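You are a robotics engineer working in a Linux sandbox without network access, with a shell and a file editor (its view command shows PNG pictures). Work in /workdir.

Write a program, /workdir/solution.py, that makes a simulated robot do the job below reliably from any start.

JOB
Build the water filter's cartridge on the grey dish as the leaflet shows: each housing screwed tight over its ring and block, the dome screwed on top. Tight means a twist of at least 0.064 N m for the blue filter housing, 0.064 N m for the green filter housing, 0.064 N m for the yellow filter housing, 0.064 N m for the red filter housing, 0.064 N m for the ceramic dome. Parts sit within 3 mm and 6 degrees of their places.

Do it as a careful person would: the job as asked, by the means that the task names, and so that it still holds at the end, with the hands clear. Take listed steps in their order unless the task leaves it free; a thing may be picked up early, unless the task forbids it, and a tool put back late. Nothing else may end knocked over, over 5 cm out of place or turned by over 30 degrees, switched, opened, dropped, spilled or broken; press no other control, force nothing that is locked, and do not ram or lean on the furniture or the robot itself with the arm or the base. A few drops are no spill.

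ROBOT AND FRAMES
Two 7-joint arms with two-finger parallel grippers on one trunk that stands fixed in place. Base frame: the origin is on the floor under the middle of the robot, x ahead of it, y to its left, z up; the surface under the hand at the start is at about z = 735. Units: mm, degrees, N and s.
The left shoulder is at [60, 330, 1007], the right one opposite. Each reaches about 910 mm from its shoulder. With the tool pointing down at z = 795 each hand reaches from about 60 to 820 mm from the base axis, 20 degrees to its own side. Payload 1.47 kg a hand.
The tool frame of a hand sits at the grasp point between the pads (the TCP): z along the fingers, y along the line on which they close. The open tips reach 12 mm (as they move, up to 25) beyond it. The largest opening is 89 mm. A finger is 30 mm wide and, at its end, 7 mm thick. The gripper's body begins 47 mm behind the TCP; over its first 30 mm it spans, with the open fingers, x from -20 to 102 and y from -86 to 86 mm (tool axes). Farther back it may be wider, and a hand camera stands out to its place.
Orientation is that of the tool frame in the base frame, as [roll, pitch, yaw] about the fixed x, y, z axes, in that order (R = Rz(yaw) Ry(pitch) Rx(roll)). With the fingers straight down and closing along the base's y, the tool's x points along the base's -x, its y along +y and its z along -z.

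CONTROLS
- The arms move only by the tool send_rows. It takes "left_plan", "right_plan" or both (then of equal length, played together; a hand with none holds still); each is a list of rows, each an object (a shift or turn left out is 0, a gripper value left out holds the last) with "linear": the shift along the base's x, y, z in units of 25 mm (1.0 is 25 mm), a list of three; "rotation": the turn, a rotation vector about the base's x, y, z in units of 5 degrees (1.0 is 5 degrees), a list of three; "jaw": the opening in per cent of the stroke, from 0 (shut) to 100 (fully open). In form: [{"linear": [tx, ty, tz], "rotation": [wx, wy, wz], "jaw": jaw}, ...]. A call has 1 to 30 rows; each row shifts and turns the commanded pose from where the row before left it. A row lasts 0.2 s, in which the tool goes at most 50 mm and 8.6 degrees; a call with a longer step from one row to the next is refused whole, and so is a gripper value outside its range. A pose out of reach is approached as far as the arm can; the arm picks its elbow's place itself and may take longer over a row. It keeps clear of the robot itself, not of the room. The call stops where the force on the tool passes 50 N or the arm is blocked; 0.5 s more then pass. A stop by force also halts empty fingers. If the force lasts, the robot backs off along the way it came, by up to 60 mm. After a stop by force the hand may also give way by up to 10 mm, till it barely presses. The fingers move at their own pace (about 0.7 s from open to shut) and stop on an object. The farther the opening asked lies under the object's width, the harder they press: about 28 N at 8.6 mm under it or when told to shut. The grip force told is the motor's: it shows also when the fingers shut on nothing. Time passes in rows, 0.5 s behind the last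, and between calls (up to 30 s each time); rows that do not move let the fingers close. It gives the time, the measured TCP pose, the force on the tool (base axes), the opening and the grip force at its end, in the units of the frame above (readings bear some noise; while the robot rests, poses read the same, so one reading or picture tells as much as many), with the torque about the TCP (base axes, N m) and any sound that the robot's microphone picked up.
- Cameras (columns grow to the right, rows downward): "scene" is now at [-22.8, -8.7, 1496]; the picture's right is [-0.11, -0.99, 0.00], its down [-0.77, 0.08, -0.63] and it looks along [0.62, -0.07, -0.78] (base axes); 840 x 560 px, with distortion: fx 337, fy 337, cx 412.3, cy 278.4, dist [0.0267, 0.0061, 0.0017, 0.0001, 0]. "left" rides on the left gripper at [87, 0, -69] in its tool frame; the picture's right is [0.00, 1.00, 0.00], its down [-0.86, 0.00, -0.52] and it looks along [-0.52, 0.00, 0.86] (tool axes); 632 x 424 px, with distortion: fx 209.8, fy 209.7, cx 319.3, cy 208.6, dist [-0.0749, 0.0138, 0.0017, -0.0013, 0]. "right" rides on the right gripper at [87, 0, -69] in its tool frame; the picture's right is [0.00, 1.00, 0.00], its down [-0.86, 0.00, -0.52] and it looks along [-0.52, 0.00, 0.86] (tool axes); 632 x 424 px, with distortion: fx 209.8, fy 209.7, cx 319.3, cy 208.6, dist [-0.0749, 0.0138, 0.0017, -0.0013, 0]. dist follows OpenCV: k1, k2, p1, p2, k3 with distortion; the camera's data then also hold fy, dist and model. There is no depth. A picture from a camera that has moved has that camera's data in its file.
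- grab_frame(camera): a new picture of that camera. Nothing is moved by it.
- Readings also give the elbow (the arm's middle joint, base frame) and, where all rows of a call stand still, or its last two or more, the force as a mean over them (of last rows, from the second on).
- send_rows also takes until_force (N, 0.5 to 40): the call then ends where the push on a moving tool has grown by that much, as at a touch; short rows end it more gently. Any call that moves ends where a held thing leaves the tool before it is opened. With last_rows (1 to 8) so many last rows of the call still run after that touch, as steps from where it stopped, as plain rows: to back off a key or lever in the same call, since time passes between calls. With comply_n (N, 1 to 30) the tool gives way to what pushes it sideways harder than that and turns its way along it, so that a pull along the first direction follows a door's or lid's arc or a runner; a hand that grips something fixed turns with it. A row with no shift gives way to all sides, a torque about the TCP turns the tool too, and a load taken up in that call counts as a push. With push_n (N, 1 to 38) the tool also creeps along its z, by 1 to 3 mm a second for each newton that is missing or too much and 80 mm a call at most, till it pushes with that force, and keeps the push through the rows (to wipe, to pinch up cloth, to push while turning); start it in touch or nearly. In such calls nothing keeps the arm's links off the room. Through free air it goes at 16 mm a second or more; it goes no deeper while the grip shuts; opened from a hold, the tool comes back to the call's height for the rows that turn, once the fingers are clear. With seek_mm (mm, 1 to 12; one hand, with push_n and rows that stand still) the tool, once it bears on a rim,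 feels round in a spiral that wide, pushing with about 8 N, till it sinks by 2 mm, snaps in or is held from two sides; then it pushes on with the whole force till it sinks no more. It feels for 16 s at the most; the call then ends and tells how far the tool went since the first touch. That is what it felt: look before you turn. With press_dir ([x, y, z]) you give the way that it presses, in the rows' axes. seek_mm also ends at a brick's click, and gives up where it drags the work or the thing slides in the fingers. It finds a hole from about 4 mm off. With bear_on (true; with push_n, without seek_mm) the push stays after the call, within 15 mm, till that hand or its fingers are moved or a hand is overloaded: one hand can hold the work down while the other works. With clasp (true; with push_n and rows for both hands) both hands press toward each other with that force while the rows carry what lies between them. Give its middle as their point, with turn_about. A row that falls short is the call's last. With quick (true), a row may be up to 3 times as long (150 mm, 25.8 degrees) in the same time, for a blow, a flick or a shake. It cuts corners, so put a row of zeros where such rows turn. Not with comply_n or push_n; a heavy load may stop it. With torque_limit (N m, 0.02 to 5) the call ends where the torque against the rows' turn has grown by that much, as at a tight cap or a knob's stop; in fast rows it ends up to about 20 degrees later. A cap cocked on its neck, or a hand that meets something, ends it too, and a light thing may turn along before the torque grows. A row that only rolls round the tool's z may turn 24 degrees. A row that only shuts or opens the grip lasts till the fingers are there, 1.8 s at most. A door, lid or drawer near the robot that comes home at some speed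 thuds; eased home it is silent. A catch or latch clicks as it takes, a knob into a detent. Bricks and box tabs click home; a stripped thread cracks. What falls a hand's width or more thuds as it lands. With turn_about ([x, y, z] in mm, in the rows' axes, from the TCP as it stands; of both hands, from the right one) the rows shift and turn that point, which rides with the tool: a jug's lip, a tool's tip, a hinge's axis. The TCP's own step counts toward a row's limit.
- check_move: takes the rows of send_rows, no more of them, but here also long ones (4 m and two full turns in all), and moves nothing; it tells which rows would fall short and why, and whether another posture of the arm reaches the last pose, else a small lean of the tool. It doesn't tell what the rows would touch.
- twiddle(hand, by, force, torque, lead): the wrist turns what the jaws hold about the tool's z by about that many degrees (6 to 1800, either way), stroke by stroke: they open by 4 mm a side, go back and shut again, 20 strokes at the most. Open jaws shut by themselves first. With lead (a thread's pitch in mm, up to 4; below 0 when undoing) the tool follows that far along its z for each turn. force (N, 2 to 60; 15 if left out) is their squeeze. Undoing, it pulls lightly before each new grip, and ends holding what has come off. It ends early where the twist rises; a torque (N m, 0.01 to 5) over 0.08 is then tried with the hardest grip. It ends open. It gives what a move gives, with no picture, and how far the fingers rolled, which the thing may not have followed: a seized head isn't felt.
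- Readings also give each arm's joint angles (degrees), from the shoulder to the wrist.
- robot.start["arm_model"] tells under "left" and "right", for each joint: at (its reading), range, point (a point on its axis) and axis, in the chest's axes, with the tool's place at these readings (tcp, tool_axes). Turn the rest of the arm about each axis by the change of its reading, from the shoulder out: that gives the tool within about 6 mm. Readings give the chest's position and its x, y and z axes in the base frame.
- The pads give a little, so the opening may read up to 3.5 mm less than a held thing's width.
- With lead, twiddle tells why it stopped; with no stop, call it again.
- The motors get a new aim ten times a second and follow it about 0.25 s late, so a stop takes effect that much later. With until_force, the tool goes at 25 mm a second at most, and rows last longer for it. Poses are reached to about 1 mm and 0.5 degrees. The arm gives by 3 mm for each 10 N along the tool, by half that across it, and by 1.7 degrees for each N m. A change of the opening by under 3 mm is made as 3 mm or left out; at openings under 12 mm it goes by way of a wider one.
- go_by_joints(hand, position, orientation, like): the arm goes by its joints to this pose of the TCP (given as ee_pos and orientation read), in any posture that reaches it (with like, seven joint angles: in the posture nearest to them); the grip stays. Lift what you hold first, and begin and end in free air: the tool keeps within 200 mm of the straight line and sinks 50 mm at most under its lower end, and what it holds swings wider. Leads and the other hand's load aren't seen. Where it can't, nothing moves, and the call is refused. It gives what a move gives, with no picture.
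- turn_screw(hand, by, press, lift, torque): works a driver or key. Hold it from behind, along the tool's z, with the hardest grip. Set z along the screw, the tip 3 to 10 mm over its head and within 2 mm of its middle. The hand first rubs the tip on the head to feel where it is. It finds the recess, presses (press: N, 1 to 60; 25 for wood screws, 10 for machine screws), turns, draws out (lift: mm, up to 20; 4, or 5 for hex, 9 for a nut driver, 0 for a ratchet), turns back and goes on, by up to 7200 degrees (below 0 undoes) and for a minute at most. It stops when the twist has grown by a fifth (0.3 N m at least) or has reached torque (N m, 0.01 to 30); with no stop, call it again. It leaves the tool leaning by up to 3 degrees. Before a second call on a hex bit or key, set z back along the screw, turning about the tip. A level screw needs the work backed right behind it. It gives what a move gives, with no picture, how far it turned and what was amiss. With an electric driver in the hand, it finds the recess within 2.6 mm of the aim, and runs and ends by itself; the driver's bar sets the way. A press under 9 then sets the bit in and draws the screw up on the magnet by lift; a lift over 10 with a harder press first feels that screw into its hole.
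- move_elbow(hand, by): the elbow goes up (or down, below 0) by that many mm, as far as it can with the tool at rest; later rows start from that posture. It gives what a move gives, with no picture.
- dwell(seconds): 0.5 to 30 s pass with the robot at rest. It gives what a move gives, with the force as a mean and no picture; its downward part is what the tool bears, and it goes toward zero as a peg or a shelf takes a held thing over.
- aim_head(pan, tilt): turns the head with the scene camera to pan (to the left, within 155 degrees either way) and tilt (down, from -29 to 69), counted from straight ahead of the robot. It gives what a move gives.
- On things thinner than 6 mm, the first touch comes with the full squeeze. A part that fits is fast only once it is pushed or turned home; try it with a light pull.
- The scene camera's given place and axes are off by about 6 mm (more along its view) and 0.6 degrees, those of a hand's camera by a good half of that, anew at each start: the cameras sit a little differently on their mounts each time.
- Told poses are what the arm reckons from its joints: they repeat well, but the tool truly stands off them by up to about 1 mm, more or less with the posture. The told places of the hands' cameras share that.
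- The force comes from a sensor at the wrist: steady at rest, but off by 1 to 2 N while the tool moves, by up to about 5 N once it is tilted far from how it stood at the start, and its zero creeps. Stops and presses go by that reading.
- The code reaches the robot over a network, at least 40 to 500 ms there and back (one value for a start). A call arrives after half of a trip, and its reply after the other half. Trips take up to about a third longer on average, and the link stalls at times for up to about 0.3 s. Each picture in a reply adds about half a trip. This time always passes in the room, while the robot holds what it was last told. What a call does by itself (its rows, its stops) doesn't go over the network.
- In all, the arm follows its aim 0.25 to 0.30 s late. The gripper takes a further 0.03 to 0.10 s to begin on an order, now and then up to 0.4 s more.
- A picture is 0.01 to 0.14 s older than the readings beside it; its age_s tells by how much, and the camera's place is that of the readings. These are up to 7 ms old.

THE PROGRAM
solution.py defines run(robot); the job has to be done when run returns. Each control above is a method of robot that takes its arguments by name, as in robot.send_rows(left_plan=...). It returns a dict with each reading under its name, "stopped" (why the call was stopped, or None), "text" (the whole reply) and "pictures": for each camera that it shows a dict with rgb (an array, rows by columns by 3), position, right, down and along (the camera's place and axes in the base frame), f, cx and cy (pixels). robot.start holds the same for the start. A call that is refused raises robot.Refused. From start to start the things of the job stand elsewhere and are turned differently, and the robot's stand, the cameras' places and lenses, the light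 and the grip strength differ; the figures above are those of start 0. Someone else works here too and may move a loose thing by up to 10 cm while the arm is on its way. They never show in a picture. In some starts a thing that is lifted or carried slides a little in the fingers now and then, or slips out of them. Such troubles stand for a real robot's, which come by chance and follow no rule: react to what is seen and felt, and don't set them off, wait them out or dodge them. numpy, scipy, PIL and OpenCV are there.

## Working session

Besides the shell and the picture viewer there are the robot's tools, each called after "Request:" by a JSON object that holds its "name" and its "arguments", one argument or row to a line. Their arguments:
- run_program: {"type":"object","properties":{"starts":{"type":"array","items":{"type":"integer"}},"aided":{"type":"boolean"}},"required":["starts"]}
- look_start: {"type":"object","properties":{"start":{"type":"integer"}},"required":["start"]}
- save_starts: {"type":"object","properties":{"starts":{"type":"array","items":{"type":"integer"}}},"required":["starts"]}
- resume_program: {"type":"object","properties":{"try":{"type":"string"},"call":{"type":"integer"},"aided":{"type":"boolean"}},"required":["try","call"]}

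Start 0 reads:
time_s: 0.0
left_ee_pos: [432.9, 163.2, 1059.8]
left_orientation: [180.0, 0.0, 180.0]
left_ft_force: [0.0, 0.0, 0.0]
left_torque: [0.0, 0.0, 0.0]
left_gripper_width: 88.9
left_grip_force: 0.1
left_joint angles: [39.8, -14.2, -13.8, 116.0, -3.5, 77.8, -152.8]
left_elbow: [50.9, 354.0, 1304.2]
right_ee_pos: [337.9, -618.4, 1025.5]
right_orientation: [180.0, 0.0, 180.0]
right_ft_force: [0.0, 0.0, 0.0]
right_torque: [0.0, 0.0, 0.0]
right_gripper_width: 88.9
right_grip_force: 0.0
right_joint angles: [-54.8, -15.2, 7.7, 122.9, 2.1, 72.2, 132.0]
right_elbow: [51.2, -304.1, 1302.9]
chest position: [-0.1, -0.1, 1006.9]
chest axes: [[1.0, 0.0004, 0.0], [-0.0004, 1.0, 0.0], [0.0, 0.0, 1.0]]
head pan, tilt: [-6.3, 51.1]
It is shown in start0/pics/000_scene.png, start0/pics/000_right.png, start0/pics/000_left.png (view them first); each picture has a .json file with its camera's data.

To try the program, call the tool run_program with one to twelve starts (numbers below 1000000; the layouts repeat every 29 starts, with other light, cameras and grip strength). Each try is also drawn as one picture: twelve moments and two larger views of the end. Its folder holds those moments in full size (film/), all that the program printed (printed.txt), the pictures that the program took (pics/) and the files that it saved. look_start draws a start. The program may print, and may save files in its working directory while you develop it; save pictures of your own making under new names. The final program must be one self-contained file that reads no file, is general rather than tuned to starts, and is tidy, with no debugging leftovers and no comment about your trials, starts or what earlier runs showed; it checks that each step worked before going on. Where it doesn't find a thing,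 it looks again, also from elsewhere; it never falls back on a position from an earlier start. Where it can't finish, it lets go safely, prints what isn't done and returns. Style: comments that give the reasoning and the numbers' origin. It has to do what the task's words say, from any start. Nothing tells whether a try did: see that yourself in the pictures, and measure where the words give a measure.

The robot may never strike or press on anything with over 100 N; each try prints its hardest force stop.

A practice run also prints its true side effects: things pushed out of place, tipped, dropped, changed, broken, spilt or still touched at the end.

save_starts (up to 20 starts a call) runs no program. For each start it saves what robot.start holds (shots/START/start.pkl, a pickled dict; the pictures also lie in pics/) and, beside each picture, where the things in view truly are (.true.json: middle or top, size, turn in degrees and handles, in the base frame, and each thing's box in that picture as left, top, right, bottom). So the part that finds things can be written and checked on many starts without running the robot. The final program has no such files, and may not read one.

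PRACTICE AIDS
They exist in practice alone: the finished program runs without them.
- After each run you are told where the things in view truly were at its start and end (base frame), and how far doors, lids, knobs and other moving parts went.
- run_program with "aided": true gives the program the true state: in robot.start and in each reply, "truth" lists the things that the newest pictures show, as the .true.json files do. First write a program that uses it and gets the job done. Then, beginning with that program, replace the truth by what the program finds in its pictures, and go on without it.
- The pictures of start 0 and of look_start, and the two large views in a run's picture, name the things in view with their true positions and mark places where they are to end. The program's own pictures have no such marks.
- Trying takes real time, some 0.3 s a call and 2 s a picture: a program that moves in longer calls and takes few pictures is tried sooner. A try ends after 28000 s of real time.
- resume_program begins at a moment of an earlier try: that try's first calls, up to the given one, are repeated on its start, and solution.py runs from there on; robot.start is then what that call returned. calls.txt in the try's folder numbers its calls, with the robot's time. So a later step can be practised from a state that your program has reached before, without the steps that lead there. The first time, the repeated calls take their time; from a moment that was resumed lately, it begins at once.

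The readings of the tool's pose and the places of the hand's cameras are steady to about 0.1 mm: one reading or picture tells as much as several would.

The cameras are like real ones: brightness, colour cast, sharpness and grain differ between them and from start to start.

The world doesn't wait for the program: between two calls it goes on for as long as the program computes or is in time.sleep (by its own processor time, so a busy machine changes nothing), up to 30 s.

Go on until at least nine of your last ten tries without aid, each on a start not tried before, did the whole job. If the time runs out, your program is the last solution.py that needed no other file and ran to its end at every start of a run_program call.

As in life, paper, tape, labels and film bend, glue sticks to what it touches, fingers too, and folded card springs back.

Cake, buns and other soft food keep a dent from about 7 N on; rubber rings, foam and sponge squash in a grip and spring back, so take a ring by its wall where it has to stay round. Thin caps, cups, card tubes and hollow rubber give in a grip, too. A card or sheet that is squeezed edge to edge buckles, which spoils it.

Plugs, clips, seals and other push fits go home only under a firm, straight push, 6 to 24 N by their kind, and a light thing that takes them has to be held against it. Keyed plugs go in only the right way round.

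```bash
cd /workdir; ls -laR . | head -50; cat start0/pics/*.json; nproc; free -g; python3 -c "import cv2, scipy, numpy; print(cv2.__version__, scipy.__version__, numpy.__version__)"
```

```text
.:
total 16
drwxr-xr-x  4 agent agent 4096 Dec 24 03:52 .
drwxr-xr-x 22 root  root  4096 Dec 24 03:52 ..
drwxr-xr-x  2 agent agent 4096 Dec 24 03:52 pics
drwxr-xr-x  3 agent agent 4096 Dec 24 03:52 start0

./pics:
total 8
drwxr-xr-x 2 agent agent 4096 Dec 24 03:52 .
drwxr-xr-x 4 agent agent 4096 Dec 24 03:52 ..

./start0:
total 12
drwxr-xr-x 3 agent agent 4096 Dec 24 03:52 .
drwxr-xr-x 4 agent agent 4096 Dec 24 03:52 ..
drwxr-xr-x 2 agent agent 4096 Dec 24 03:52 pics

./start0/pics:
total 1384
drwxr-xr-x 2 agent agent   4096 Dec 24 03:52 .
drwxr-xr-x 3 agent agent   4096 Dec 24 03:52 ..
-rw-r--r-- 1 agent agent    271 Jan  1  1970 000_left.json
-rw-r--r-- 1 agent agent 379309 Jan  1  1970 000_left.png
-rw-r--r-- 1 agent agent    274 Jan  1  1970 000_right.json
-rw-r--r-- 1 agent agent 354116 Jan  1  1970 000_right.png
-rw-r--r-- 1 agent agent    273 Jan  1  1970 000_scene.json
-rw-r--r-- 1 agent agent 657709 Jan  1  1970 000_scene.png
{"position": [346.0, 162.9, 1128.5], "right": [-0.002, 1.0, 0.0009], "down": [0.8556, 0.0013, 0.5176], "along": [0.5176, 0.0018, -0.8556], "f": 209.8, "cx": 319.3, "cy": 208.6, "fy": 209.7, "dist": [-0.0749, 0.0138, 0.0017, -0.0013, 0], "model": "radial", "age_s": 0.117}{"position": [251.5, -618.9, 1094.6], "right": [-0.0014, 1.0, -0.0002], "down": [0.8558, 0.0013, 0.5173], "along": [0.5173, 0.0007, -0.8558], "f": 209.8, "cx": 319.3, "cy": 208.6, "fy": 209.7, "dist": [-0.0749, 0.0138, 0.0017, -0.0013, 0], "model": "radial", "age_s": 0.116}{"position": [-22.8, -8.7, 1496.0], "right": [-0.1089, -0.9941, 0.0], "down": [-0.7739, 0.0848, -0.6277], "along":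 [0.6239, -0.0684, -0.7785], "f": 337.0, "cx": 412.3, "cy": 278.4, "fy": 337.0, "dist": [0.0267, 0.0061, 0.0017, 0.0001, 0], "model": "radial", "age_s": 0.113}2
               total        used        free      shared  buff/cache   available
Mem:               3           0           3           0           0           3
Swap:              0           0           0
4.12.0 1.16.1 2.3.5
```

View /workdir/start0/pics/000_scene.png

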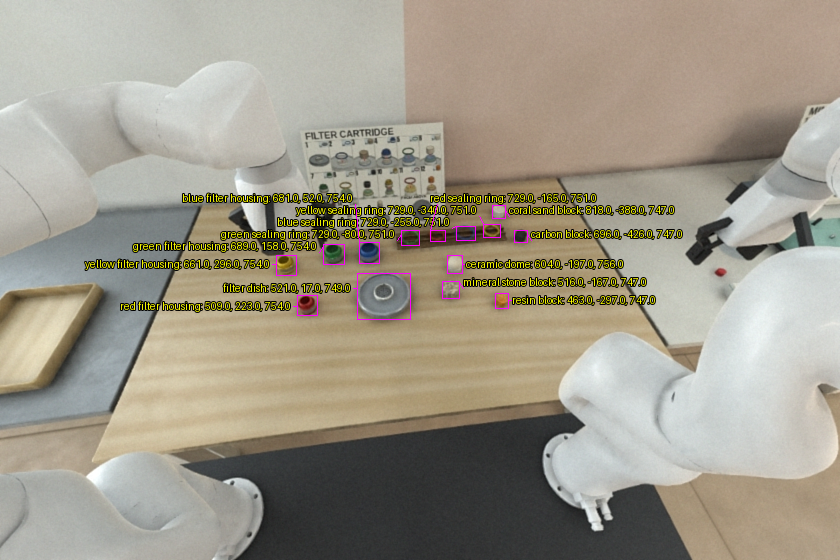

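View /workdir/start0/pics/000_left.png

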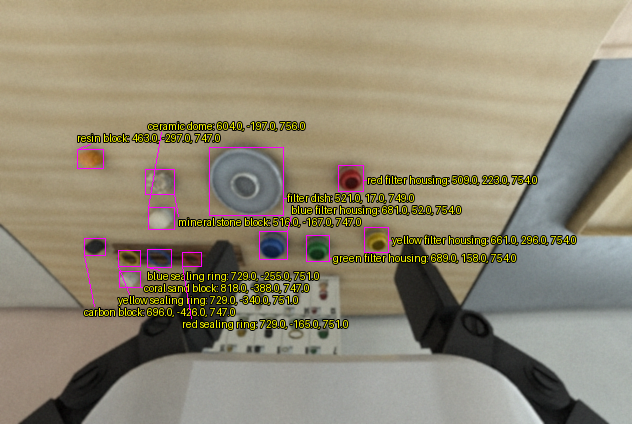

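View /workdir/start0/pics/000_right.png

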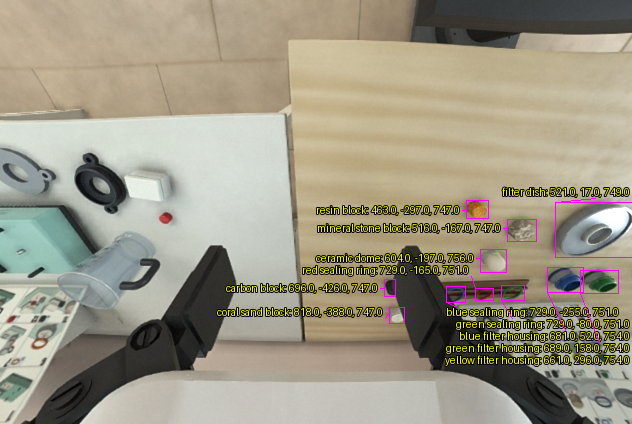

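Request:
{"name": "save_starts", "arguments": {
  "starts": [0,1,2,3,4,5,6,7,8,9,10,11,12,13,14]
}}

```text
shots/0: start.pkl, pics/000_scene.true.json, pics/000_right.true.json, pics/000_left.true.json
shots/1: start.pkl, pics/000_scene.true.json, pics/000_right.true.json, pics/000_left.true.json
shots/2: start.pkl, pics/000_scene.true.json, pics/000_right.true.json, pics/000_left.true.json
shots/3: start.pkl, pics/000_scene.true.json, pics/000_right.true.json, pics/000_left.true.json
shots/4: start.pkl, pics/000_scene.true.json, pics/000_right.true.json, pics/000_left.true.json
shots/5: start.pkl, pics/000_scene.true.json, pics/000_right.true.json, pics/000_left.true.json
shots/6: start.pkl, pics/000_scene.true.json, pics/000_right.true.json, pics/000_left.true.json
shots/7: start.pkl, pics/000_scene.true.json, pics/000_right.true.json, pics/000_left.true.json
shots/8: start.pkl, pics/000_scene.true.json, pics/000_right.true.json, pics/000_left.true.json
shots/9: start.pkl, pics/000_scene.true.json, pics/000_right.true.json, pics/000_left.true.json
shots/10: start.pkl, pics/000_scene.true.json, pics/000_right.true.json, pics/000_left.true.json
shots/11: start.pkl, pics/000_scene.true.json, pics/000_right.true.json, pics/000_left.true.json
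shots/12: start.pkl, pics/000_scene.true.json, pics/000_right.true.json, pics/000_left.true.json
shots/13: start.pkl, pics/000_scene.true.json, pics/000_right.true.json, pics/000_left.true.json
shots/14: start.pkl, pics/000_scene.true.json, pics/000_right.true.json, pics/000_left.true.json
```

Request:
{"name": "look_start", "arguments": {
  "start": 1
}}

```text
time_s: 0.0
left_ee_pos: [388.5, 251.3, 1083.1]
left_orientation: [179.9, 0.0, 180.0]
left_ft_force: [0.0, 0.0, 0.0]
left_torque: [0.0, 0.0, 0.0]
left_gripper_width: 88.7
left_grip_force: 0.0
left_joint angles: [59.6, -34.5, -33.0, 122.9, -18.1, 87.2, -147.7]
left_elbow: [19.0, 456.0, 1273.0]
right_ee_pos: [495.5, -606.2, 999.8]
right_orientation: [180.0, -0.1, 180.0]
right_ft_force: [0.0, 0.0, 0.0]
right_torque: [0.0, 0.0, 0.0]
right_gripper_width: 88.7
right_grip_force: 0.0
right_joint angles: [-6.3, 8.8, -28.0, 102.0, 4.3, 70.4, 144.5]
right_elbow: [146.9, -364.0, 1290.1]
chest position: [-0.0, 0.0, 1007.0]
chest axes: [[1.0, 0.0, 0.0], [0.0, 1.0, 0.0], [0.0, 0.0, 1.0]]
head pan, tilt: [-5.9, 52.2]
pictures: runs/002_start1/pics/000_scene.png, runs/002_start1/pics/000_right.png, runs/002_start1/pics/000_left.png
```

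```bash
cd /workdir; cat shots/0/pics/000_scene.true.json; echo; python3 -c "
import pickle
s=pickle.load(open('shots/0/start.pkl','rb'))
for k,v in s.items():
    if k=='pictures':
        for c,p in v.items(): print(c,{a:(b if a!='rgb' else b.shape) for a,b in p.items()})
    else: print(k,':',v)
"
```

```text
{"time_s": 0.0, "things": [{"name": "filter dish", "centre": [521.0, 17.0, 749.0], "size": [144.0, 144.0, 28.0], "yaw": -179.0, "tilt": 0, "foot_top_z": [735.0, 763.0], "box": [357, 273, 410, 319]}, {"name": "blue sealing ring", "centre": [729.0, -255.0, 751.0], "size": [61.0, 61.0, 5.0], "yaw": -90.0, "tilt": 0, "foot_top_z": [749.0, 754.0], "box": [456, 226, 475, 240]}, {"name": "mineral stone block", "centre": [516.0, -167.0, 747.0], "size": [45.0, 45.0, 25.0], "yaw": -7.0, "tilt": 0, "foot_top_z": [735.0, 760.0], "box": [442, 281, 459, 298]}, {"name": "green sealing ring", "centre": [729.0, -80.0, 751.0], "size": [56.0, 56.0, 5.0], "yaw": -90.0, "tilt": 0, "foot_top_z": [749.0, 754.0], "box": [401, 230, 419, 245]}, {"name": "coral sand block", "centre": [818.0, -388.0, 747.0], "size": [40.0, 40.0, 25.0], "yaw": -86.0, "tilt": 0, "foot_top_z": [735.0, 760.0], "box": [492, 205, 505, 218]}, {"name": "yellow sealing ring", "centre": [729.0, -340.0, 751.0], "size": [51.0, 51.0, 5.0], "yaw": -90.0, "tilt": 0, "foot_top_z": [749.0, 754.0], "box": [483, 224, 500, 237]}, {"name": "carbon block", "centre": [696.0, -426.0, 747.0], "size": [35.0, 35.0, 25.0], "yaw": -15.0, "tilt": 0, "foot_top_z": [735.0, 760.0], "box": [514, 230, 527, 242]}, {"name": "red sealing ring", "centre": [729.0, -165.0, 751.0], "size": [46.0, 46.0, 5.0], "yaw": -90.0, "tilt": 0, "foot_top_z": [749.0, 754.0], "box": [430, 230, 445, 241]}, {"name": "resin block", "centre": [463.0, -297.0, 747.0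], "size": [30.0, 30.0, 25.0], "yaw": -24.0, "tilt": 0, "foot_top_z": [735.0, 760.0], "box": [495, 293, 508, 308]}, {"name": "blue filter housing", "centre": [681.0, 52.0, 754.0], "size": [60.0, 60.0, 38.0], "yaw": 41.0, "tilt": 0, "foot_top_z": [735.0, 773.0], "box": [359, 242, 379, 263]}, {"name": "green filter housing", "centre": [689.0, 158.0, 754.0], "size": [55.0, 55.0, 38.0], "yaw": 2.0, "tilt": 0, "foot_top_z": [735.0, 773.0], "box": [323, 244, 344, 264]}, {"name": "yellow filter housing", "centre": [661.0, 296.0, 754.0], "size": [50.0, 50.0, 38.0], "yaw": -82.0, "tilt": 0, "foot_top_z": [735.0, 773.0], "box": [276, 255, 296, 275]}, {"name": "red filter housing", "centre": [509.0, 223.0, 754.0], "size": [45.0, 45.0, 38.0], "yaw": -100.0, "tilt": 0, "foot_top_z": [735.0, 773.0], "box": [297, 295, 317, 315]}, {"name": "ceramic dome", "centre": [604.0, -197.0, 756.0], "size": [42.0, 42.0, 42.0], "yaw": -65.0, "tilt": 0, "foot_top_z": [735.0, 777.0], "box": [447, 255, 462, 273]}]}
stopped : None
text : time_s: 0.0
left_ee_pos: [432.9, 163.2, 1059.8]
left_orientation: [180.0, 0.0, 180.0]
left_ft_force: [0.0, 0.0, 0.0]
left_torque: [0.0, 0.0, 0.0]
left_gripper_width: 88.9
left_grip_force: 0.1
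left_joint angles: [39.8, -14.2, -13.8, 116.0, -3.5, 77.8, -152.8]
left_elbow: [50.9, 354.0, 1304.2]
right_ee_pos: [337.9, -618.4, 1025.5]
right_orientation: [180.0, 0.0, 180.0]
right_ft_force: [0.0, 0.0, 0.0]
right_torque: [0.0, 0.0, 0.0]
right_gripper_width: 88.9
right_grip_force: 0.0
right_joint angles: [-54.8, -15.2, 7.7, 122.9, 2.1, 72.2, 132.0]
right_elbow: [51.2, -304.1, 1302.9]
chest position: [-0.1, -0.1, 1006.9]
chest axes: [[1.0, 0.0004, 0.0], [-0.0004, 1.0, 0.0], [0.0, 0.0, 1.0]]
head pan, tilt: [-6.3, 51.1]
time_s : 0.0
left_ee_pos : [432.9, 163.2, 1059.8]
left_orientation : [180.0, 0.0, 180.0]
left_ft_force : [0.0, 0.0, 0.0]
left_torque : [0.0, 0.0, 0.0]
left_gripper_width : 88.9
left_grip_force : 0.1
left_joint angles : [39.8, -14.2, -13.8, 116.0, -3.5, 77.8, -152.8]
left_elbow : [50.9, 354.0, 1304.2]
right_ee_pos : [337.9, -618.4, 1025.5]
right_orientation : [180.0, 0.0, 180.0]
right_ft_force : [0.0, 0.0, 0.0]
right_torque : [0.0, 0.0, 0.0]
right_gripper_width : 88.9
right_grip_force : 0.0
right_joint angles : [-54.8, -15.2, 7.7, 122.9, 2.1, 72.2, 132.0]
right_elbow : [51.2, -304.1, 1302.9]
chest position : [-0.1, -0.1, 1006.9]
chest axes : [[1.0, 0.0004, 0.0], [-0.0004, 1.0, 0.0], [0.0, 0.0, 1.0]]
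head pan, tilt : [-6.3, 51.1]
scene {'position': array([ -22.8,   -8.7, 1496. ]), 'right': array([-0.1089, -0.9941,  0.    ]), 'down': array([-0.7739,  0.0848, -0.6277]), 'along': array([ 0.6239, -0.0684, -0.7785]), 'f': 337.0, 'cx': 412.3, 'cy': 278.4, 'fy': 337.0, 'dist': array([0.0267, 0.0061, 0.0017, 0.0001, 0.    ]), 'model': 'radial', 'age_s': 0.113, 'rgb': (560, 840, 3)}
right {'position': array([ 251.5, -618.9, 1094.6]), 'right': array([-1.4e-03,  1.0e+00, -2.0e-04]), 'down': array([0.8558, 0.0013, 0.5173]), 'along': array([ 5.173e-01,  7.000e-04, -8.558e-01]), 'f': 209.8, 'cx': 319.3, 'cy': 208.6, 'fy': 209.7, 'dist': array([-0.0749,  0.0138,  0.0017, -0.0013,  0.    ]), 'model': 'radial', 'age_s': 0.116, 'rgb': (424, 632, 3)}
left {'position': array([ 346. ,  162.9, 1128.5]), 'right': array([-2.e-03,  1.e+00,  9.e-04]), 'down': array([0.8556, 0.0013, 0.5176]), 'along': array([ 0.5176,  0.0018, -0.8556]), 'f': 209.8, 'cx': 319.3, 'cy': 208.6, 'fy': 209.7, 'dist': array([-0.0749,  0.0138,  0.0017, -0.0013,  0.    ]), 'model': 'radial', 'age_s': 0.117, 'rgb': (424, 632, 3)}
arm_model : {'left': {'at': [39.81, -14.15, -13.76, 115.97, -3.47, 77.8, -152.8], 'range': [[-175.0, 175.0], [-116.0, 118.0], [-175.0, 175.0], [-3.0, 181.0], [-175.0, 175.0], [-95.0, 178.0], [-175.0, 175.0]], 'point': [[60.0, 330.0, 0.0], [60.0, 330.0, 0.0], [5.0, 375.9, 284.1], [50.9, 353.8, 296.6], [365.4, 197.6, 299.9], [365.4, 197.6, 299.9], [433.1, 162.9, 202.9]], 'axis': [[0.0, 0.0, -1.0], [0.6402, 0.7682, 0.0], [0.1878, -0.1565, -0.9697], [0.4447, 0.8938, -0.0581], [-0.8696, 0.4464, 0.2111], [0.4569, 0.8895, 0.001], [-0.0007, -0.0008, 1.0]], 'slides': [False, False, False, False, False, False, False], 'tcp': [433.2, 163.0, 53.1], 'tool_axes': [[-1.0, -0.0003, -0.0007], [-0.0003, 1.0, 0.0008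], [0.0007, 0.0008, -1.0]]}, 'right': {'at': [-54.79, -15.18, 7.74, 122.88, 2.13, 72.18, 132.04], 'range': [[-175.0, 175.0], [-116.0, 118.0], [-175.0, 175.0], [-3.0, 181.0], [-175.0, 175.0], [-95.0, 178.0], [-175.0, 175.0]], 'point': [[60.0, -330.0, 0.0], [60.0, -330.0, 0.0], [15.8, -267.3, 282.8], [50.5, -304.2, 296.4], [286.8, -562.1, 265.3], [286.8, -562.1, 265.3], [337.7, -618.6, 168.4]], 'axis': [[0.0, 0.0, 1.0], [0.817, 0.5766, 0.0], [-0.151, 0.214, 0.9651], [0.7346, 0.6776, -0.0353], [0.6375, -0.7071, -0.3059], [0.7427, 0.6696, 0.0001], [0.0002, -0.0001, -1.0]], 'slides': [False, False, False, False, False, False, False], 'tcp': [337.7, -618.6, 18.6], 'tool_axes': [[-1.0, 0.0002, -0.0002], [0.0002, 1.0, -0.0001], [0.0002, -0.0001, -1.0]]}}
```

Request:
{"name": "save_starts", "arguments": {
  "starts": [15,16,17,18,19,20,21,22,23,24,25,26,27,28]
}}

```text
shots/15: start.pkl, pics/000_scene.true.json, pics/000_right.true.json, pics/000_left.true.json
shots/16: start.pkl, pics/000_scene.true.json, pics/000_right.true.json, pics/000_left.true.json
shots/17: start.pkl, pics/000_scene.true.json, pics/000_right.true.json, pics/000_left.true.json
shots/18: start.pkl, pics/000_scene.true.json, pics/000_right.true.json, pics/000_left.true.json
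shots/19: start.pkl, pics/000_scene.true.json, pics/000_right.true.json, pics/000_left.true.json
shots/20: start.pkl, pics/000_scene.true.json, pics/000_right.true.json, pics/000_left.true.json
shots/21: start.pkl, pics/000_scene.true.json, pics/000_right.true.json, pics/000_left.true.json
shots/22: start.pkl, pics/000_scene.true.json, pics/000_right.true.json, pics/000_left.true.json
shots/23: start.pkl, pics/000_scene.true.json, pics/000_right.true.json, pics/000_left.true.json
shots/24: start.pkl, pics/000_scene.true.json, pics/000_right.true.json, pics/000_left.true.json
shots/25: start.pkl, pics/000_scene.true.json, pics/000_right.true.json, pics/000_left.true.json
shots/26: start.pkl, pics/000_scene.true.json, pics/000_right.true.json, pics/000_left.true.json
shots/27: start.pkl, pics/000_scene.true.json, pics/000_right.true.json, pics/000_left.true.json
shots/28: start.pkl, pics/000_scene.true.json, pics/000_right.true.json, pics/000_left.true.json
```

View /workdir/runs/002_start1/pics/000_scene.png

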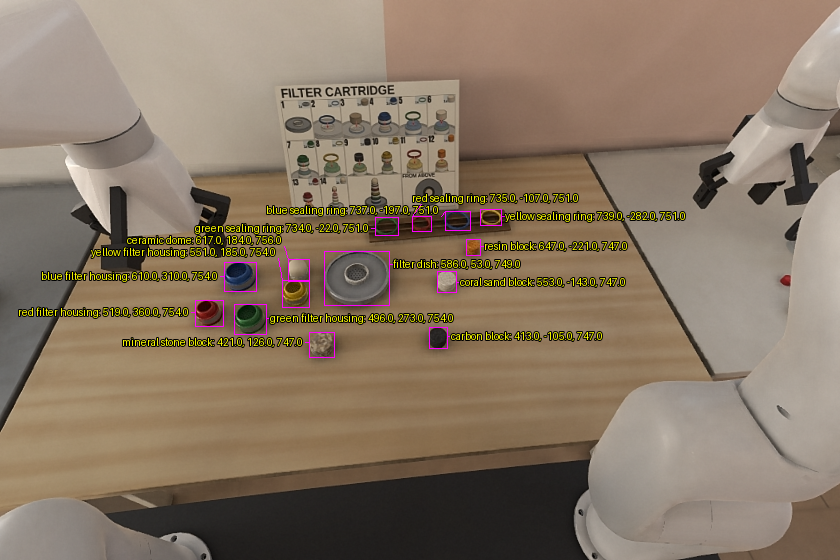

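```bash
cd /workdir; cat > tab.py <<'E'
import json,pickle,glob
import numpy as np
short={'filter dish':'dish','blue sealing ring':'rB','green sealing ring':'rG','yellow sealing ring':'rY','red sealing ring':'rR','mineral stone block':'min','coral sand block':'cor','carbon block':'car','resin block':'res','blue filter housing':'hB','green filter housing':'hG','yellow filter housing':'hY','red filter housing':'hR','ceramic dome':'dome'}
sizes={}
for s in range(29):
    T={}
    for f in glob.glob(f'shots/{s}/pics/*.true.json'):
        for t in json.load(open(f))['things']: T[t['name']]=t
    st=pickle.load(open(f'shots/{s}/start.pkl','rb'))
    print(s,'z',T['filter dish']['foot_top_z'][0],'cam',st['pictures']['scene']['position'].round(),' '.join(f"{short[n]}:{T[n]['centre'][0]:.0f},{T[n]['centre'][1]:.0f}" if n in T else short[n]+':--' for n in short), [n for n in T if n not in short])
    for n,t in T.items(): sizes.setdefault(n,set()).add((tuple(t['size']),t['tilt'],round(t['foot_top_z'][0]-T['filter dish']['foot_top_z'][0])))
for n in sizes: print(n,sizes[n])
E
python3 tab.py; ls shots/0/pics
```

```text
0 z 735.0 cam [ -23.   -9. 1496.] dish:521,17 rB:729,-255 rG:729,-80 rY:729,-340 rR:729,-165 min:516,-167 cor:818,-388 car:696,-426 res:463,-297 hB:681,52 hG:689,158 hY:661,296 hR:509,223 dome:604,-197 []
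1 z 735.0 cam [ -24.   -8. 1494.] dish:586,53 rB:737,-197 rG:734,-22 rY:739,-282 rR:735,-107 min:421,126 cor:553,-143 car:413,-105 res:647,-221 hB:610,310 hG:496,273 hY:551,185 hR:519,360 dome:617,184 []
2 z 735.0 cam [ -24.   -4. 1494.] dish:583,1 rB:740,-216 rG:743,-41 rY:738,-300 rR:742,-126 min:601,-312 cor:475,-380 car:393,-249 res:511,-155 hB:417,38 hG:446,303 hY:598,271 hR:708,114 dome:611,-159 ['wooden drainer', 'leaflet']
3 z 735.0 cam [ -26.   -0. 1491.] dish:601,-34 rB:729,-255 rG:729,-80 rY:729,-340 rR:729,-165 min:621,-341 cor:483,-267 car:462,-150 res:405,-262 hB:425,-20 hG:377,267 hY:542,384 hR:524,197 dome:603,-188 ['wooden drainer']
4 z 735.0 cam [-2.100e+01 -1.000e+00  1.498e+03] dish:544,-34 rB:718,-302 rG:714,-127 rY:720,-386 rR:716,-212 min:544,-255 cor:886,-314 car:735,80 res:436,-155 hB:678,172 hG:539,162 hY:509,350 hR:820,253 dome:559,-377 ['wooden drainer']
5 z 735.0 cam [ -26.   -2. 1492.] dish:415,168 rB:702,-191 rG:696,-16 rY:704,-276 rR:699,-101 min:565,-256 cor:512,1 car:766,-405 res:377,-183 hB:430,356 hG:648,208 hY:809,298 hR:694,320 dome:557,143 ['wooden drainer']
6 z 735.0 cam [ -26.   14. 1494.] dish:634,80 rB:768,-218 rG:761,-43 rY:771,-303 rR:765,-128 min:455,-27 cor:521,-200 car:611,-269 res:556,-64 hB:459,74 hG:777,86 hY:499,443 hR:610,310 dome:645,-97 ['jug collar']
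7 z 735.0 cam [ -17.   -5. 1505.] dish:570,24 rB:729,-160 rG:736,15 rY:726,-245 rR:733,-70 min:610,-177 cor:484,-138 car:789,-399 res:639,-93 hB:713,297 hG:554,165 hY:583,428 hR:624,318 dome:712,160 ['wooden drainer']
8 z 735.0 cam [ -25.   -5. 1492.] dish:435,-233 rB:729,-305 rG:729,-130 rY:729,-390 rR:729,-215 min:645,-331 cor:572,-436 car:625,-211 res:664,66 hB:628,321 hG:495,-51 hY:644,137 hR:485,129 dome:626,-53 ['wooden drainer']
9 z 735.0 cam [ -24.    8. 1494.] dish:680,132 rB:767,-184 rG:773,-9 rY:765,-269 rR:770,-94 min:535,-252 cor:398,-61 car:480,-13 res:776,-375 hB:554,218 hG:591,-12 hY:570,331 hR:681,318 dome:680,-131 []
10 z 735.0 cam [-2.400e+01 -1.000e+00  1.495e+03] dish:590,-47 rB:729,-255 rG:729,-80 rY:729,-340 rR:729,-165 min:574,-321 cor:431,-102 car:809,-425 res:611,-216 hB:703,171 hG:457,20 hY:587,261 hR:548,107 dome:710,34 []
11 z 735.0 cam [ -24.    0. 1494.] dish:583,-38 rB:719,-284 rG:715,-109 rY:720,-369 rR:717,-194 min:528,-336 cor:566,-439 car:570,-211 res:409,-163 hB:442,59 hG:506,369 hY:511,182 hR:626,221 dome:706,-10 ['wooden drainer']
12 z 735.0 cam [ -24.    0. 1494.] dish:584,80 rB:725,-180 rG:725,-5 rY:726,-265 rR:725,-90 min:447,199 cor:582,-342 car:556,-184 res:584,-74 hB:516,334 hG:539,218 hY:673,379 hR:665,245 dome:435,80 ['wooden drainer', 'leaflet']
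13 z 735.0 cam [ -24.   -2. 1494.] dish:498,-269 rB:732,-309 rG:738,-134 rY:730,-394 rR:735,-219 min:575,-3 cor:511,-77 car:587,-144 res:384,-68 hB:691,26 hG:608,187 hY:529,396 hR:613,70 dome:636,-86 ['wooden drainer']
14 z 735.0 cam [ -24.    8. 1495.] dish:552,67 rB:729,-155 rG:729,20 rY:729,-240 rR:729,-65 min:529,-266 cor:580,-132 car:599,-247 res:384,-87 hB:727,229 hG:572,327 hY:432,324 hR:667,507 dome:855,-195 ['jug collar']
15 z 735.0 cam [ -26.  -11. 1492.] dish:455,41 rB:729,-305 rG:729,-130 rY:729,-390 rR:729,-215 min:583,-232 cor:462,-330 car:507,-125 res:624,-142 hB:709,175 hG:709,35 hY:527,220 hR:579,297 dome:596,-383 ['wooden drainer']
16 z 735.0 cam [ -26.  -10. 1492.] dish:421,12 rB:723,-366 rG:716,-191 rY:727,-451 rR:720,-276 min:582,-335 cor:600,-476 car:562,-219 res:733,-33 hB:785,316 hG:616,244 hY:726,66 hR:635,63 dome:368,-245 []
17 z 735.0 cam [ -26.    3. 1492.] dish:422,61 rB:699,-145 rG:697,30 rY:701,-230 rR:698,-55 min:599,-199 cor:553,-314 car:454,-238 res:533,-148 hB:601,260 hG:588,119 hY:478,361 hR:703,236 dome:567,-80 ['wooden drainer', 'leaflet']
18 z 735.0 cam [ -27.  -14. 1492.] dish:548,-131 rB:718,-405 rG:716,-230 rY:719,-490 rR:717,-315 min:489,-278 cor:604,-321 car:709,-125 res:478,-356 hB:363,-4 hG:522,80 hY:708,-42 hR:605,151 dome:612,-464 []
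19 z 735.0 cam [ -15.  -16. 1510.] dish:503,-50 rB:779,-255 rG:779,-80 rY:779,-340 rR:779,-165 min:696,-123 cor:721,29 car:629,-224 res:627,-167 hB:575,135 hG:505,370 hY:746,180 hR:697,105 dome:697,-376 []
20 z 735.0 cam [ -25.   12. 1494.] dish:584,80 rB:732,-167 rG:737,8 rY:730,-252 rR:735,-77 min:446,95 cor:643,-162 car:453,-64 res:552,-108 hB:728,135 hG:425,177 hY:523,265 hR:632,226 dome:697,273 ['wooden drainer']
21 z 735.0 cam [ -28.   19. 1491.] dish:595,56 rB:729,-155 rG:729,20 rY:729,-240 rR:729,-65 min:427,-75 cor:476,7 car:865,-249 res:684,-322 hB:644,382 hG:557,226 hY:658,242 hR:422,344 dome:411,94 []
22 z 735.0 cam [ -27.   10. 1491.] dish:601,31 rB:729,-247 rG:730,-72 rY:729,-332 rR:730,-157 min:393,-92 cor:426,-243 car:578,-281 res:470,-80 hB:542,173 hG:711,283 hY:478,298 hR:627,333 dome:533,-131 ['jug collar']
23 z 735.0 cam [ -23.   -3. 1495.] dish:494,-64 rB:696,-417 rG:690,-242 rY:699,-502 rR:693,-327 min:523,-225 cor:827,-471 car:642,-96 res:726,-600 hB:402,87 hG:547,278 hY:488,92 hR:744,140 dome:448,-424 []
24 z 735.0 cam [ -26.  -10. 1493.] dish:516,-26 rB:708,-344 rG:702,-169 rY:712,-429 rR:705,-254 min:587,-388 cor:612,-314 car:373,-216 res:504,-413 hB:656,199 hG:558,133 hY:660,-21 hR:746,233 dome:545,-187 ['wooden drainer']
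25 z 735.0 cam [ -21.    3. 1498.] dish:674,122 rB:752,-260 rG:752,-85 rY:752,-345 rR:752,-170 min:673,-202 cor:494,-85 car:589,-202 res:587,-82 hB:744,304 hG:483,113 hY:599,304 hR:658,-73 dome:600,-386 []
26 z 735.0 cam [ -25.   -3. 1493.] dish:590,-49 rB:729,-255 rG:729,-80 rY:729,-340 rR:729,-165 min:572,123 cor:424,-85 car:561,-276 res:628,-289 hB:689,192 hG:709,334 hY:589,259 hR:403,84 dome:613,-420 ['wooden drainer']
27 z 735.0 cam [ -24.   -6. 1495.] dish:448,-3 rB:745,-290 rG:742,-115 rY:747,-375 rR:743,-200 min:625,-66 cor:419,-359 car:623,-295 res:711,-509 hB:792,219 hG:656,-166 hY:636,85 hR:741,-13 dome:408,-179 []
28 z 735.0 cam [ -23.    6. 1496.] dish:592,122 rB:729,-105 rG:729,70 rY:729,-190 rR:729,-15 min:588,-127 cor:486,-30 car:754,-316 res:435,35 hB:450,328 hG:454,154 hY:654,412 hR:584,277 dome:708,300 ['wooden drainer']
filter dish {((144.0, 144.0, 28.0), 0, 0)}
blue sealing ring {((61.0, 61.0, 5.0), 0, 14)}
mineral stone block {((45.0, 45.0, 25.0), 0, 0)}
green sealing ring {((56.0, 56.0, 5.0), 0, 14)}
coral sand block {((40.0, 40.0, 25.0), 0, 0)}
yellow sealing ring {((51.0, 51.0, 5.0), 0, 14)}
carbon block {((35.0, 35.0, 25.0), 0, 0)}
red sealing ring {((46.0, 46.0, 5.0), 0, 14)}
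resin block {((30.0, 30.0, 25.0), 0, 0)}
blue filter housing {((60.0, 60.0, 38.0), 0, 0)}
green filter housing {((55.0, 55.0, 38.0), 0, 0)}
yellow filter housing {((50.0, 50.0, 38.0), 0, 0)}
red filter housing {((45.0, 45.0, 38.0), 0, 0)}
ceramic dome {((42.0, 42.0, 42.0), 0, 0)}
wooden drainer {((350.0, 72.0, 14.0), 0, 0)}
leaflet {((420.0, 193.0, 265.0), 0, 0)}
jug collar {((92.0, 131.0, 17.0), 0, 0)}
000_left.json
000_left.png
000_left.true.json
000_right.json
000_right.png
000_right.true.json
000_scene.json
000_scene.png
000_scene.true.json
```

```bash
cd /workdir; python3 -c "
from PIL import Image
import json
ims=[Image.open(f'shots/{s}/pics/000_scene.png').crop((150,50,690,410)) for s in (2,3,4,5,8,12)]
W=Image.new('RGB',(1620,720))
for i,m in enumerate(ims): W.paste(m,((i%3)*540,(i//3)*360))
W.save('pics/m1.png')
import glob
for s in (2,12,17):
  for f in glob.glob(f'shots/{s}/pics/*.true.json'):
    for t in json.load(open(f))['things']:
        if t['name'] in ('leaflet','wooden drainer'): print(s,t)
import pickle
for s in range(29):
    st=pickle.load(open(f'shots/{s}/start.pkl','rb'))
    print(s,[(c,p['f'],p['rgb'].shape[:2],round(p['dist'][0],3)) for c,p in st['pictures'].items()], st['left_ee_pos'], st['right_ee_pos'], st['head pan, tilt'],st['chest position'])
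"
```

```text
2 {'name': 'wooden drainer', 'centre': [741.0, -171.0, 742.0], 'size': [350.0, 72.0, 14.0], 'yaw': -91.0, 'tilt': 0, 'foot_top_z': [735.0, 749.0], 'box': [396, 206, 530, 229]}
2 {'name': 'leaflet', 'centre': [895.0, 92.0, 868.0], 'size': [420.0, 193.0, 265.0], 'yaw': -90.0, 'tilt': 0, 'foot_top_z': [735.0, 1000.0], 'box': [259, 72, 442, 207]}
2 {'name': 'wooden drainer', 'centre': [741.0, -171.0, 742.0], 'size': [350.0, 72.0, 14.0], 'yaw': -91.0, 'tilt': 0, 'foot_top_z': [735.0, 749.0], 'box': [248, 257, 393, 279]}
2 {'name': 'leaflet', 'centre': [895.0, 92.0, 868.0], 'size': [420.0, 193.0, 265.0], 'yaw': -90.0, 'tilt': 0, 'foot_top_z': [735.0, 1000.0], 'box': [337, 279, 513, 355]}
2 {'name': 'wooden drainer', 'centre': [741.0, -171.0, 742.0], 'size': [350.0, 72.0, 14.0], 'yaw': -91.0, 'tilt': 0, 'foot_top_z': [735.0, 749.0], 'box': [69, 248, 218, 276]}
2 {'name': 'leaflet', 'centre': [895.0, 92.0, 868.0], 'size': [420.0, 193.0, 265.0], 'yaw': -90.0, 'tilt': 0, 'foot_top_z': [735.0, 1000.0], 'box': [168, 279, 368, 373]}
12 {'name': 'wooden drainer', 'centre': [725.0, -135.0, 742.0], 'size': [350.0, 72.0, 14.0], 'yaw': -90.0, 'tilt': 0, 'foot_top_z': [735.0, 749.0], 'box': [400, 222, 517, 241]}
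12 {'name': 'leaflet', 'centre': [877.0, 25.0, 868.0], 'size': [420.0, 193.0, 265.0], 'yaw': -90.0, 'tilt': 0, 'foot_top_z': [735.0, 1000.0], 'box': [330, 112, 473, 219]}
12 {'name': 'wooden drainer', 'centre': [725.0, -135.0, 742.0], 'size': [350.0, 72.0, 14.0], 'yaw': -90.0, 'tilt': 0, 'foot_top_z': [735.0, 749.0], 'box': [208, 234, 384, 263]}
12 {'name': 'leaflet', 'centre': [877.0, 25.0, 868.0], 'size': [420.0, 193.0, 265.0], 'yaw': -90.0, 'tilt': 0, 'foot_top_z': [735.0, 1000.0], 'box': [263, 266, 479, 377]}
12 {'name': 'wooden drainer', 'centre': [725.0, -135.0, 742.0], 'size': [350.0, 72.0, 14.0], 'yaw': -90.0, 'tilt': 0, 'foot_top_z': [735.0, 749.0], 'box': [115, 255, 216, 276]}
12 {'name': 'leaflet', 'centre': [877.0, 25.0, 868.0], 'size': [420.0, 193.0, 265.0], 'yaw': -90.0, 'tilt': 0, 'foot_top_z': [735.0, 1000.0], 'box': [149, 277, 308, 371]}
17 {'name': 'wooden drainer', 'centre': [699.0, -100.0, 742.0], 'size': [350.0, 72.0, 14.0], 'yaw': -89.0, 'tilt': 0, 'foot_top_z': [735.0, 749.0], 'box': [388, 206, 539, 232]}
17 {'name': 'leaflet', 'centre': [889.0, 22.0, 868.0], 'size': [420.0, 193.0, 265.0], 'yaw': -91.0, 'tilt': 0, 'foot_top_z': [735.0, 1000.0], 'box': [322, 49, 513, 194]}
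17 {'name': 'wooden drainer', 'centre': [699.0, -100.0, 742.0], 'size': [350.0, 72.0, 14.0], 'yaw': -89.0, 'tilt': 0, 'foot_top_z': [735.0, 749.0], 'box': [272, 224, 460, 257]}
17 {'name': 'leaflet', 'centre': [889.0, 22.0, 868.0], 'size': [420.0, 193.0, 265.0], 'yaw': -91.0, 'tilt': 0, 'foot_top_z': [735.0, 1000.0], 'box': [319, 268, 544, 381]}
17 {'name': 'wooden drainer', 'centre': [699.0, -100.0, 742.0], 'size': [350.0, 72.0, 14.0], 'yaw': -89.0, 'tilt': 0, 'foot_top_z': [735.0, 749.0], 'box': [118, 252, 262, 278]}
17 {'name': 'leaflet', 'centre': [889.0, 22.0, 868.0], 'size': [420.0, 193.0, 265.0], 'yaw': -91.0, 'tilt': 0, 'foot_top_z': [735.0, 1000.0], 'box': [160, 288, 326, 358]}
0 [('scene', 337.0, (560, 840), np.float64(0.027)), ('right', 209.8, (424, 632), np.float64(-0.075)), ('left', 209.8, (424, 632), np.float64(-0.075))] [432.9, 163.2, 1059.8] [337.9, -618.4, 1025.5] [-6.3, 51.1] [-0.1, -0.1, 1006.9]
1 [('scene', 428.8, (560, 840), np.float64(0.027)), ('right', 209.8, (424, 632), np.float64(-0.075)), ('left', 209.8, (424, 632), np.float64(-0.075))] [388.5, 251.3, 1083.1] [495.5, -606.2, 999.8] [-5.9, 52.2] [-0.0, 0.0, 1007.0]
2 [('scene', 427.1, (560, 840), np.float64(0.027)), ('right', 209.8, (424, 632), np.float64(-0.075)), ('left', 209.8, (424, 632), np.float64(-0.075))] [490.8, 209.9, 990.9] [428.9, -173.9, 1027.6] [-2.8, 52.6] [0.2, 0.1, 1006.9]
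3 [('scene', 309.2, (560, 840), np.float64(0.027)), ('right', 209.8, (424, 632), np.float64(-0.075)), ('left', 209.8, (424, 632), np.float64(-0.075))] [444.6, 128.0, 995.1] [428.4, -174.2, 1051.3] [-0.1, 54.6] [0.1, 0.0, 1007.0]
4 [('scene', 370.9, (560, 840), np.float64(0.027)), ('right', 209.8, (424, 632), np.float64(-0.075)), ('left', 209.8, (424, 632), np.float64(-0.075))] [394.6, 242.0, 1083.7] [447.7, -119.3, 1032.1] [-0.7, 49.9] [0.0, 0.0, 1006.9]
5 [('scene', 342.7, (560, 840), np.float64(0.027)), ('right', 209.8, (424, 632), np.float64(-0.075)), ('left', 209.8, (424, 632), np.float64(-0.075))] [404.4, 225.0, 1081.1] [452.1, -99.4, 1028.8] [-1.5, 54.4] [-0.1, -0.2, 1006.9]
6 [('scene', 367.0, (560, 840), np.float64(0.027)), ('right', 209.8, (424, 632), np.float64(-0.075)), ('left', 209.8, (424, 632), np.float64(-0.075))] [481.6, 231.3, 1005.6] [458.7, -657.8, 1026.5] [10.3, 53.0] [0.0, -0.2, 1007.2]
7 [('scene', 387.4, (560, 840), np.float64(0.027)), ('right', 209.8, (424, 632), np.float64(-0.075)), ('left', 209.8, (424, 632), np.float64(-0.075))] [410.8, 213.2, 1028.2] [436.9, -153.8, 1056.8] [-3.2, 45.0] [-0.2, 0.1, 1007.1]
8 [('scene', 371.0, (560, 840), np.float64(0.027)), ('right', 209.8, (424, 632), np.float64(-0.075)), ('left', 209.8, (424, 632), np.float64(-0.075))] [449.9, 109.4, 1015.5] [412.4, -210.2, 1051.3] [-3.8, 53.7] [-0.1, 0.1, 1007.2]
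9 [('scene', 367.3, (560, 840), np.float64(0.027)), ('right', 209.8, (424, 632), np.float64(-0.075)), ('left', 209.8, (424, 632), np.float64(-0.075))] [454.1, 378.1, 1019.5] [500.0, -600.3, 1013.9] [5.8, 52.4] [-0.0, 0.1, 1007.1]
10 [('scene', 344.8, (560, 840), np.float64(0.027)), ('right', 209.8, (424, 632), np.float64(-0.075)), ('left', 209.8, (424, 632), np.float64(-0.075))] [448.5, 113.0, 1027.6] [403.7, -226.5, 1064.8] [-0.8, 52.2] [-0.0, -0.0, 1007.0]
11 [('scene', 371.4, (560, 840), np.float64(0.027)), ('right', 209.8, (424, 632), np.float64(-0.075)), ('left', 209.8, (424, 632), np.float64(-0.075))] [422.6, 186.6, 1060.2] [417.5, -200.7, 1042.3] [0.3, 52.5] [-0.0, 0.0, 1006.9]
12 [('scene', 341.9, (560, 840), np.float64(0.027)), ('right', 209.8, (424, 632), np.float64(-0.075)), ('left', 209.8, (424, 632), np.float64(-0.075))] [373.2, 273.9, 1083.7] [516.3, -85.8, 994.3] [0.2, 52.5] [0.0, -0.0, 1007.1]
13 [('scene', 364.4, (560, 840), np.float64(0.027)), ('right', 209.8, (424, 632), np.float64(-0.075)), ('left', 209.8, (424, 632), np.float64(-0.075))] [459.5, 57.3, 977.1] [436.6, -252.2, 994.1] [-1.3, 52.4] [0.1, 0.0, 1006.9]
14 [('scene', 382.1, (560, 840), np.float64(0.027)), ('right', 209.8, (424, 632), np.float64(-0.075)), ('left', 209.8, (424, 632), np.float64(-0.075))] [369.5, 278.6, 1083.7] [490.8, -615.4, 984.9] [5.5, 52.2] [0.1, -0.2, 1007.0]
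15 [('scene', 348.5, (560, 840), np.float64(0.027)), ('right', 209.8, (424, 632), np.float64(-0.075)), ('left', 209.8, (424, 632), np.float64(-0.075))] [412.8, 209.0, 1025.5] [449.3, -111.0, 1006.9] [-8.1, 53.7] [-0.0, 0.1, 1007.1]
16 [('scene', 347.8, (560, 840), np.float64(0.027)), ('right', 209.8, (424, 632), np.float64(-0.075)), ('left', 209.8, (424, 632), np.float64(-0.075))] [441.8, 137.8, 993.2] [431.5, -168.1, 1072.8] [-7.8, 53.8] [0.1, -0.0, 1006.9]
17 [('scene', 431.3, (560, 840), np.float64(0.027)), ('right', 209.8, (424, 632), np.float64(-0.075)), ('left', 209.8, (424, 632), np.float64(-0.075))] [408.7, 217.0, 1024.4] [524.4, -187.6, 980.7] [2.3, 54.0] [-0.0, -0.2, 1007.0]
18 [('scene', 409.0, (560, 840), np.float64(0.027)), ('right', 209.8, (424, 632), np.float64(-0.075)), ('left', 209.8, (424, 632), np.float64(-0.075))] [444.4, 129.3, 1061.3] [419.0, -197.1, 1043.0] [-11.0, 54.4] [-0.0, -0.0, 1007.2]
19 [('scene', 346.0, (560, 840), np.float64(0.027)), ('right', 209.8, (424, 632), np.float64(-0.075)), ('left', 209.8, (424, 632), np.float64(-0.075))] [434.1, 161.0, 1052.1] [407.9, -219.2, 1033.5] [-10.3, 41.5] [0.1, -0.1, 1007.0]
20 [('scene', 319.6, (560, 840), np.float64(0.027)), ('right', 209.8, (424, 632), np.float64(-0.075)), ('left', 209.8, (424, 632), np.float64(-0.075))] [483.9, 225.7, 1005.6] [432.8, -164.2, 1011.9] [8.8, 52.5] [-0.3, 0.1, 1007.0]
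21 [('scene', 418.5, (560, 840), np.float64(0.027)), ('right', 209.8, (424, 632), np.float64(-0.075)), ('left', 209.8, (424, 632), np.float64(-0.075))] [399.4, 234.0, 1078.5] [392.2, -553.7, 1071.5] [14.1, 54.6] [-0.1, -0.0, 1006.9]
22 [('scene', 329.8, (560, 840), np.float64(0.027)), ('right', 209.8, (424, 632), np.float64(-0.075)), ('left', 209.8, (424, 632), np.float64(-0.075))] [446.2, 215.2, 1022.5] [457.2, -659.4, 989.7] [8.0, 55.1] [-0.0, -0.1, 1007.0]
23 [('scene', 334.0, (560, 840), np.float64(0.027)), ('right', 209.8, (424, 632), np.float64(-0.075)), ('left', 209.8, (424, 632), np.float64(-0.075))] [435.2, 156.8, 996.3] [333.7, -622.5, 1055.4] [-2.1, 51.9] [-0.0, 0.1, 1006.7]
24 [('scene', 382.8, (560, 840), np.float64(0.027)), ('right', 209.8, (424, 632), np.float64(-0.075)), ('left', 209.8, (424, 632), np.float64(-0.075))] [489.3, 215.1, 994.5] [436.1, -154.9, 1024.6] [-7.8, 53.4] [0.1, -0.1, 1007.1]
25 [('scene', 307.1, (560, 840), np.float64(0.027)), ('right', 209.8, (424, 632), np.float64(-0.075)), ('left', 209.8, (424, 632), np.float64(-0.075))] [459.1, 272.8, 979.9] [453.7, -664.0, 1015.8] [2.4, 49.8] [0.0, -0.1, 1006.9]
26 [('scene', 342.4, (560, 840), np.float64(0.027)), ('right', 209.8, (424, 632), np.float64(-0.075)), ('left', 209.8, (424, 632), np.float64(-0.075))] [448.8, 115.5, 1015.4] [421.8, -190.3, 1010.3] [-2.4, 53.2] [-0.0, 0.1, 1007.0]
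27 [('scene', 352.8, (560, 840), np.float64(0.027)), ('right', 209.8, (424, 632), np.float64(-0.075)), ('left', 209.8, (424, 632), np.float64(-0.075))] [379.2, 99.1, 1072.8] [338.0, -619.0, 996.4] [-4.2, 51.9] [0.1, -0.2, 1007.0]
28 [('scene', 377.3, (560, 840), np.float64(0.027)), ('right', 209.8, (424, 632), np.float64(-0.075)), ('left', 209.8, (424, 632), np.float64(-0.075))] [396.1, 239.1, 1065.8] [445.3, -126.5, 1045.8] [4.1, 51.2] [-0.0, -0.0, 1007.0]
```

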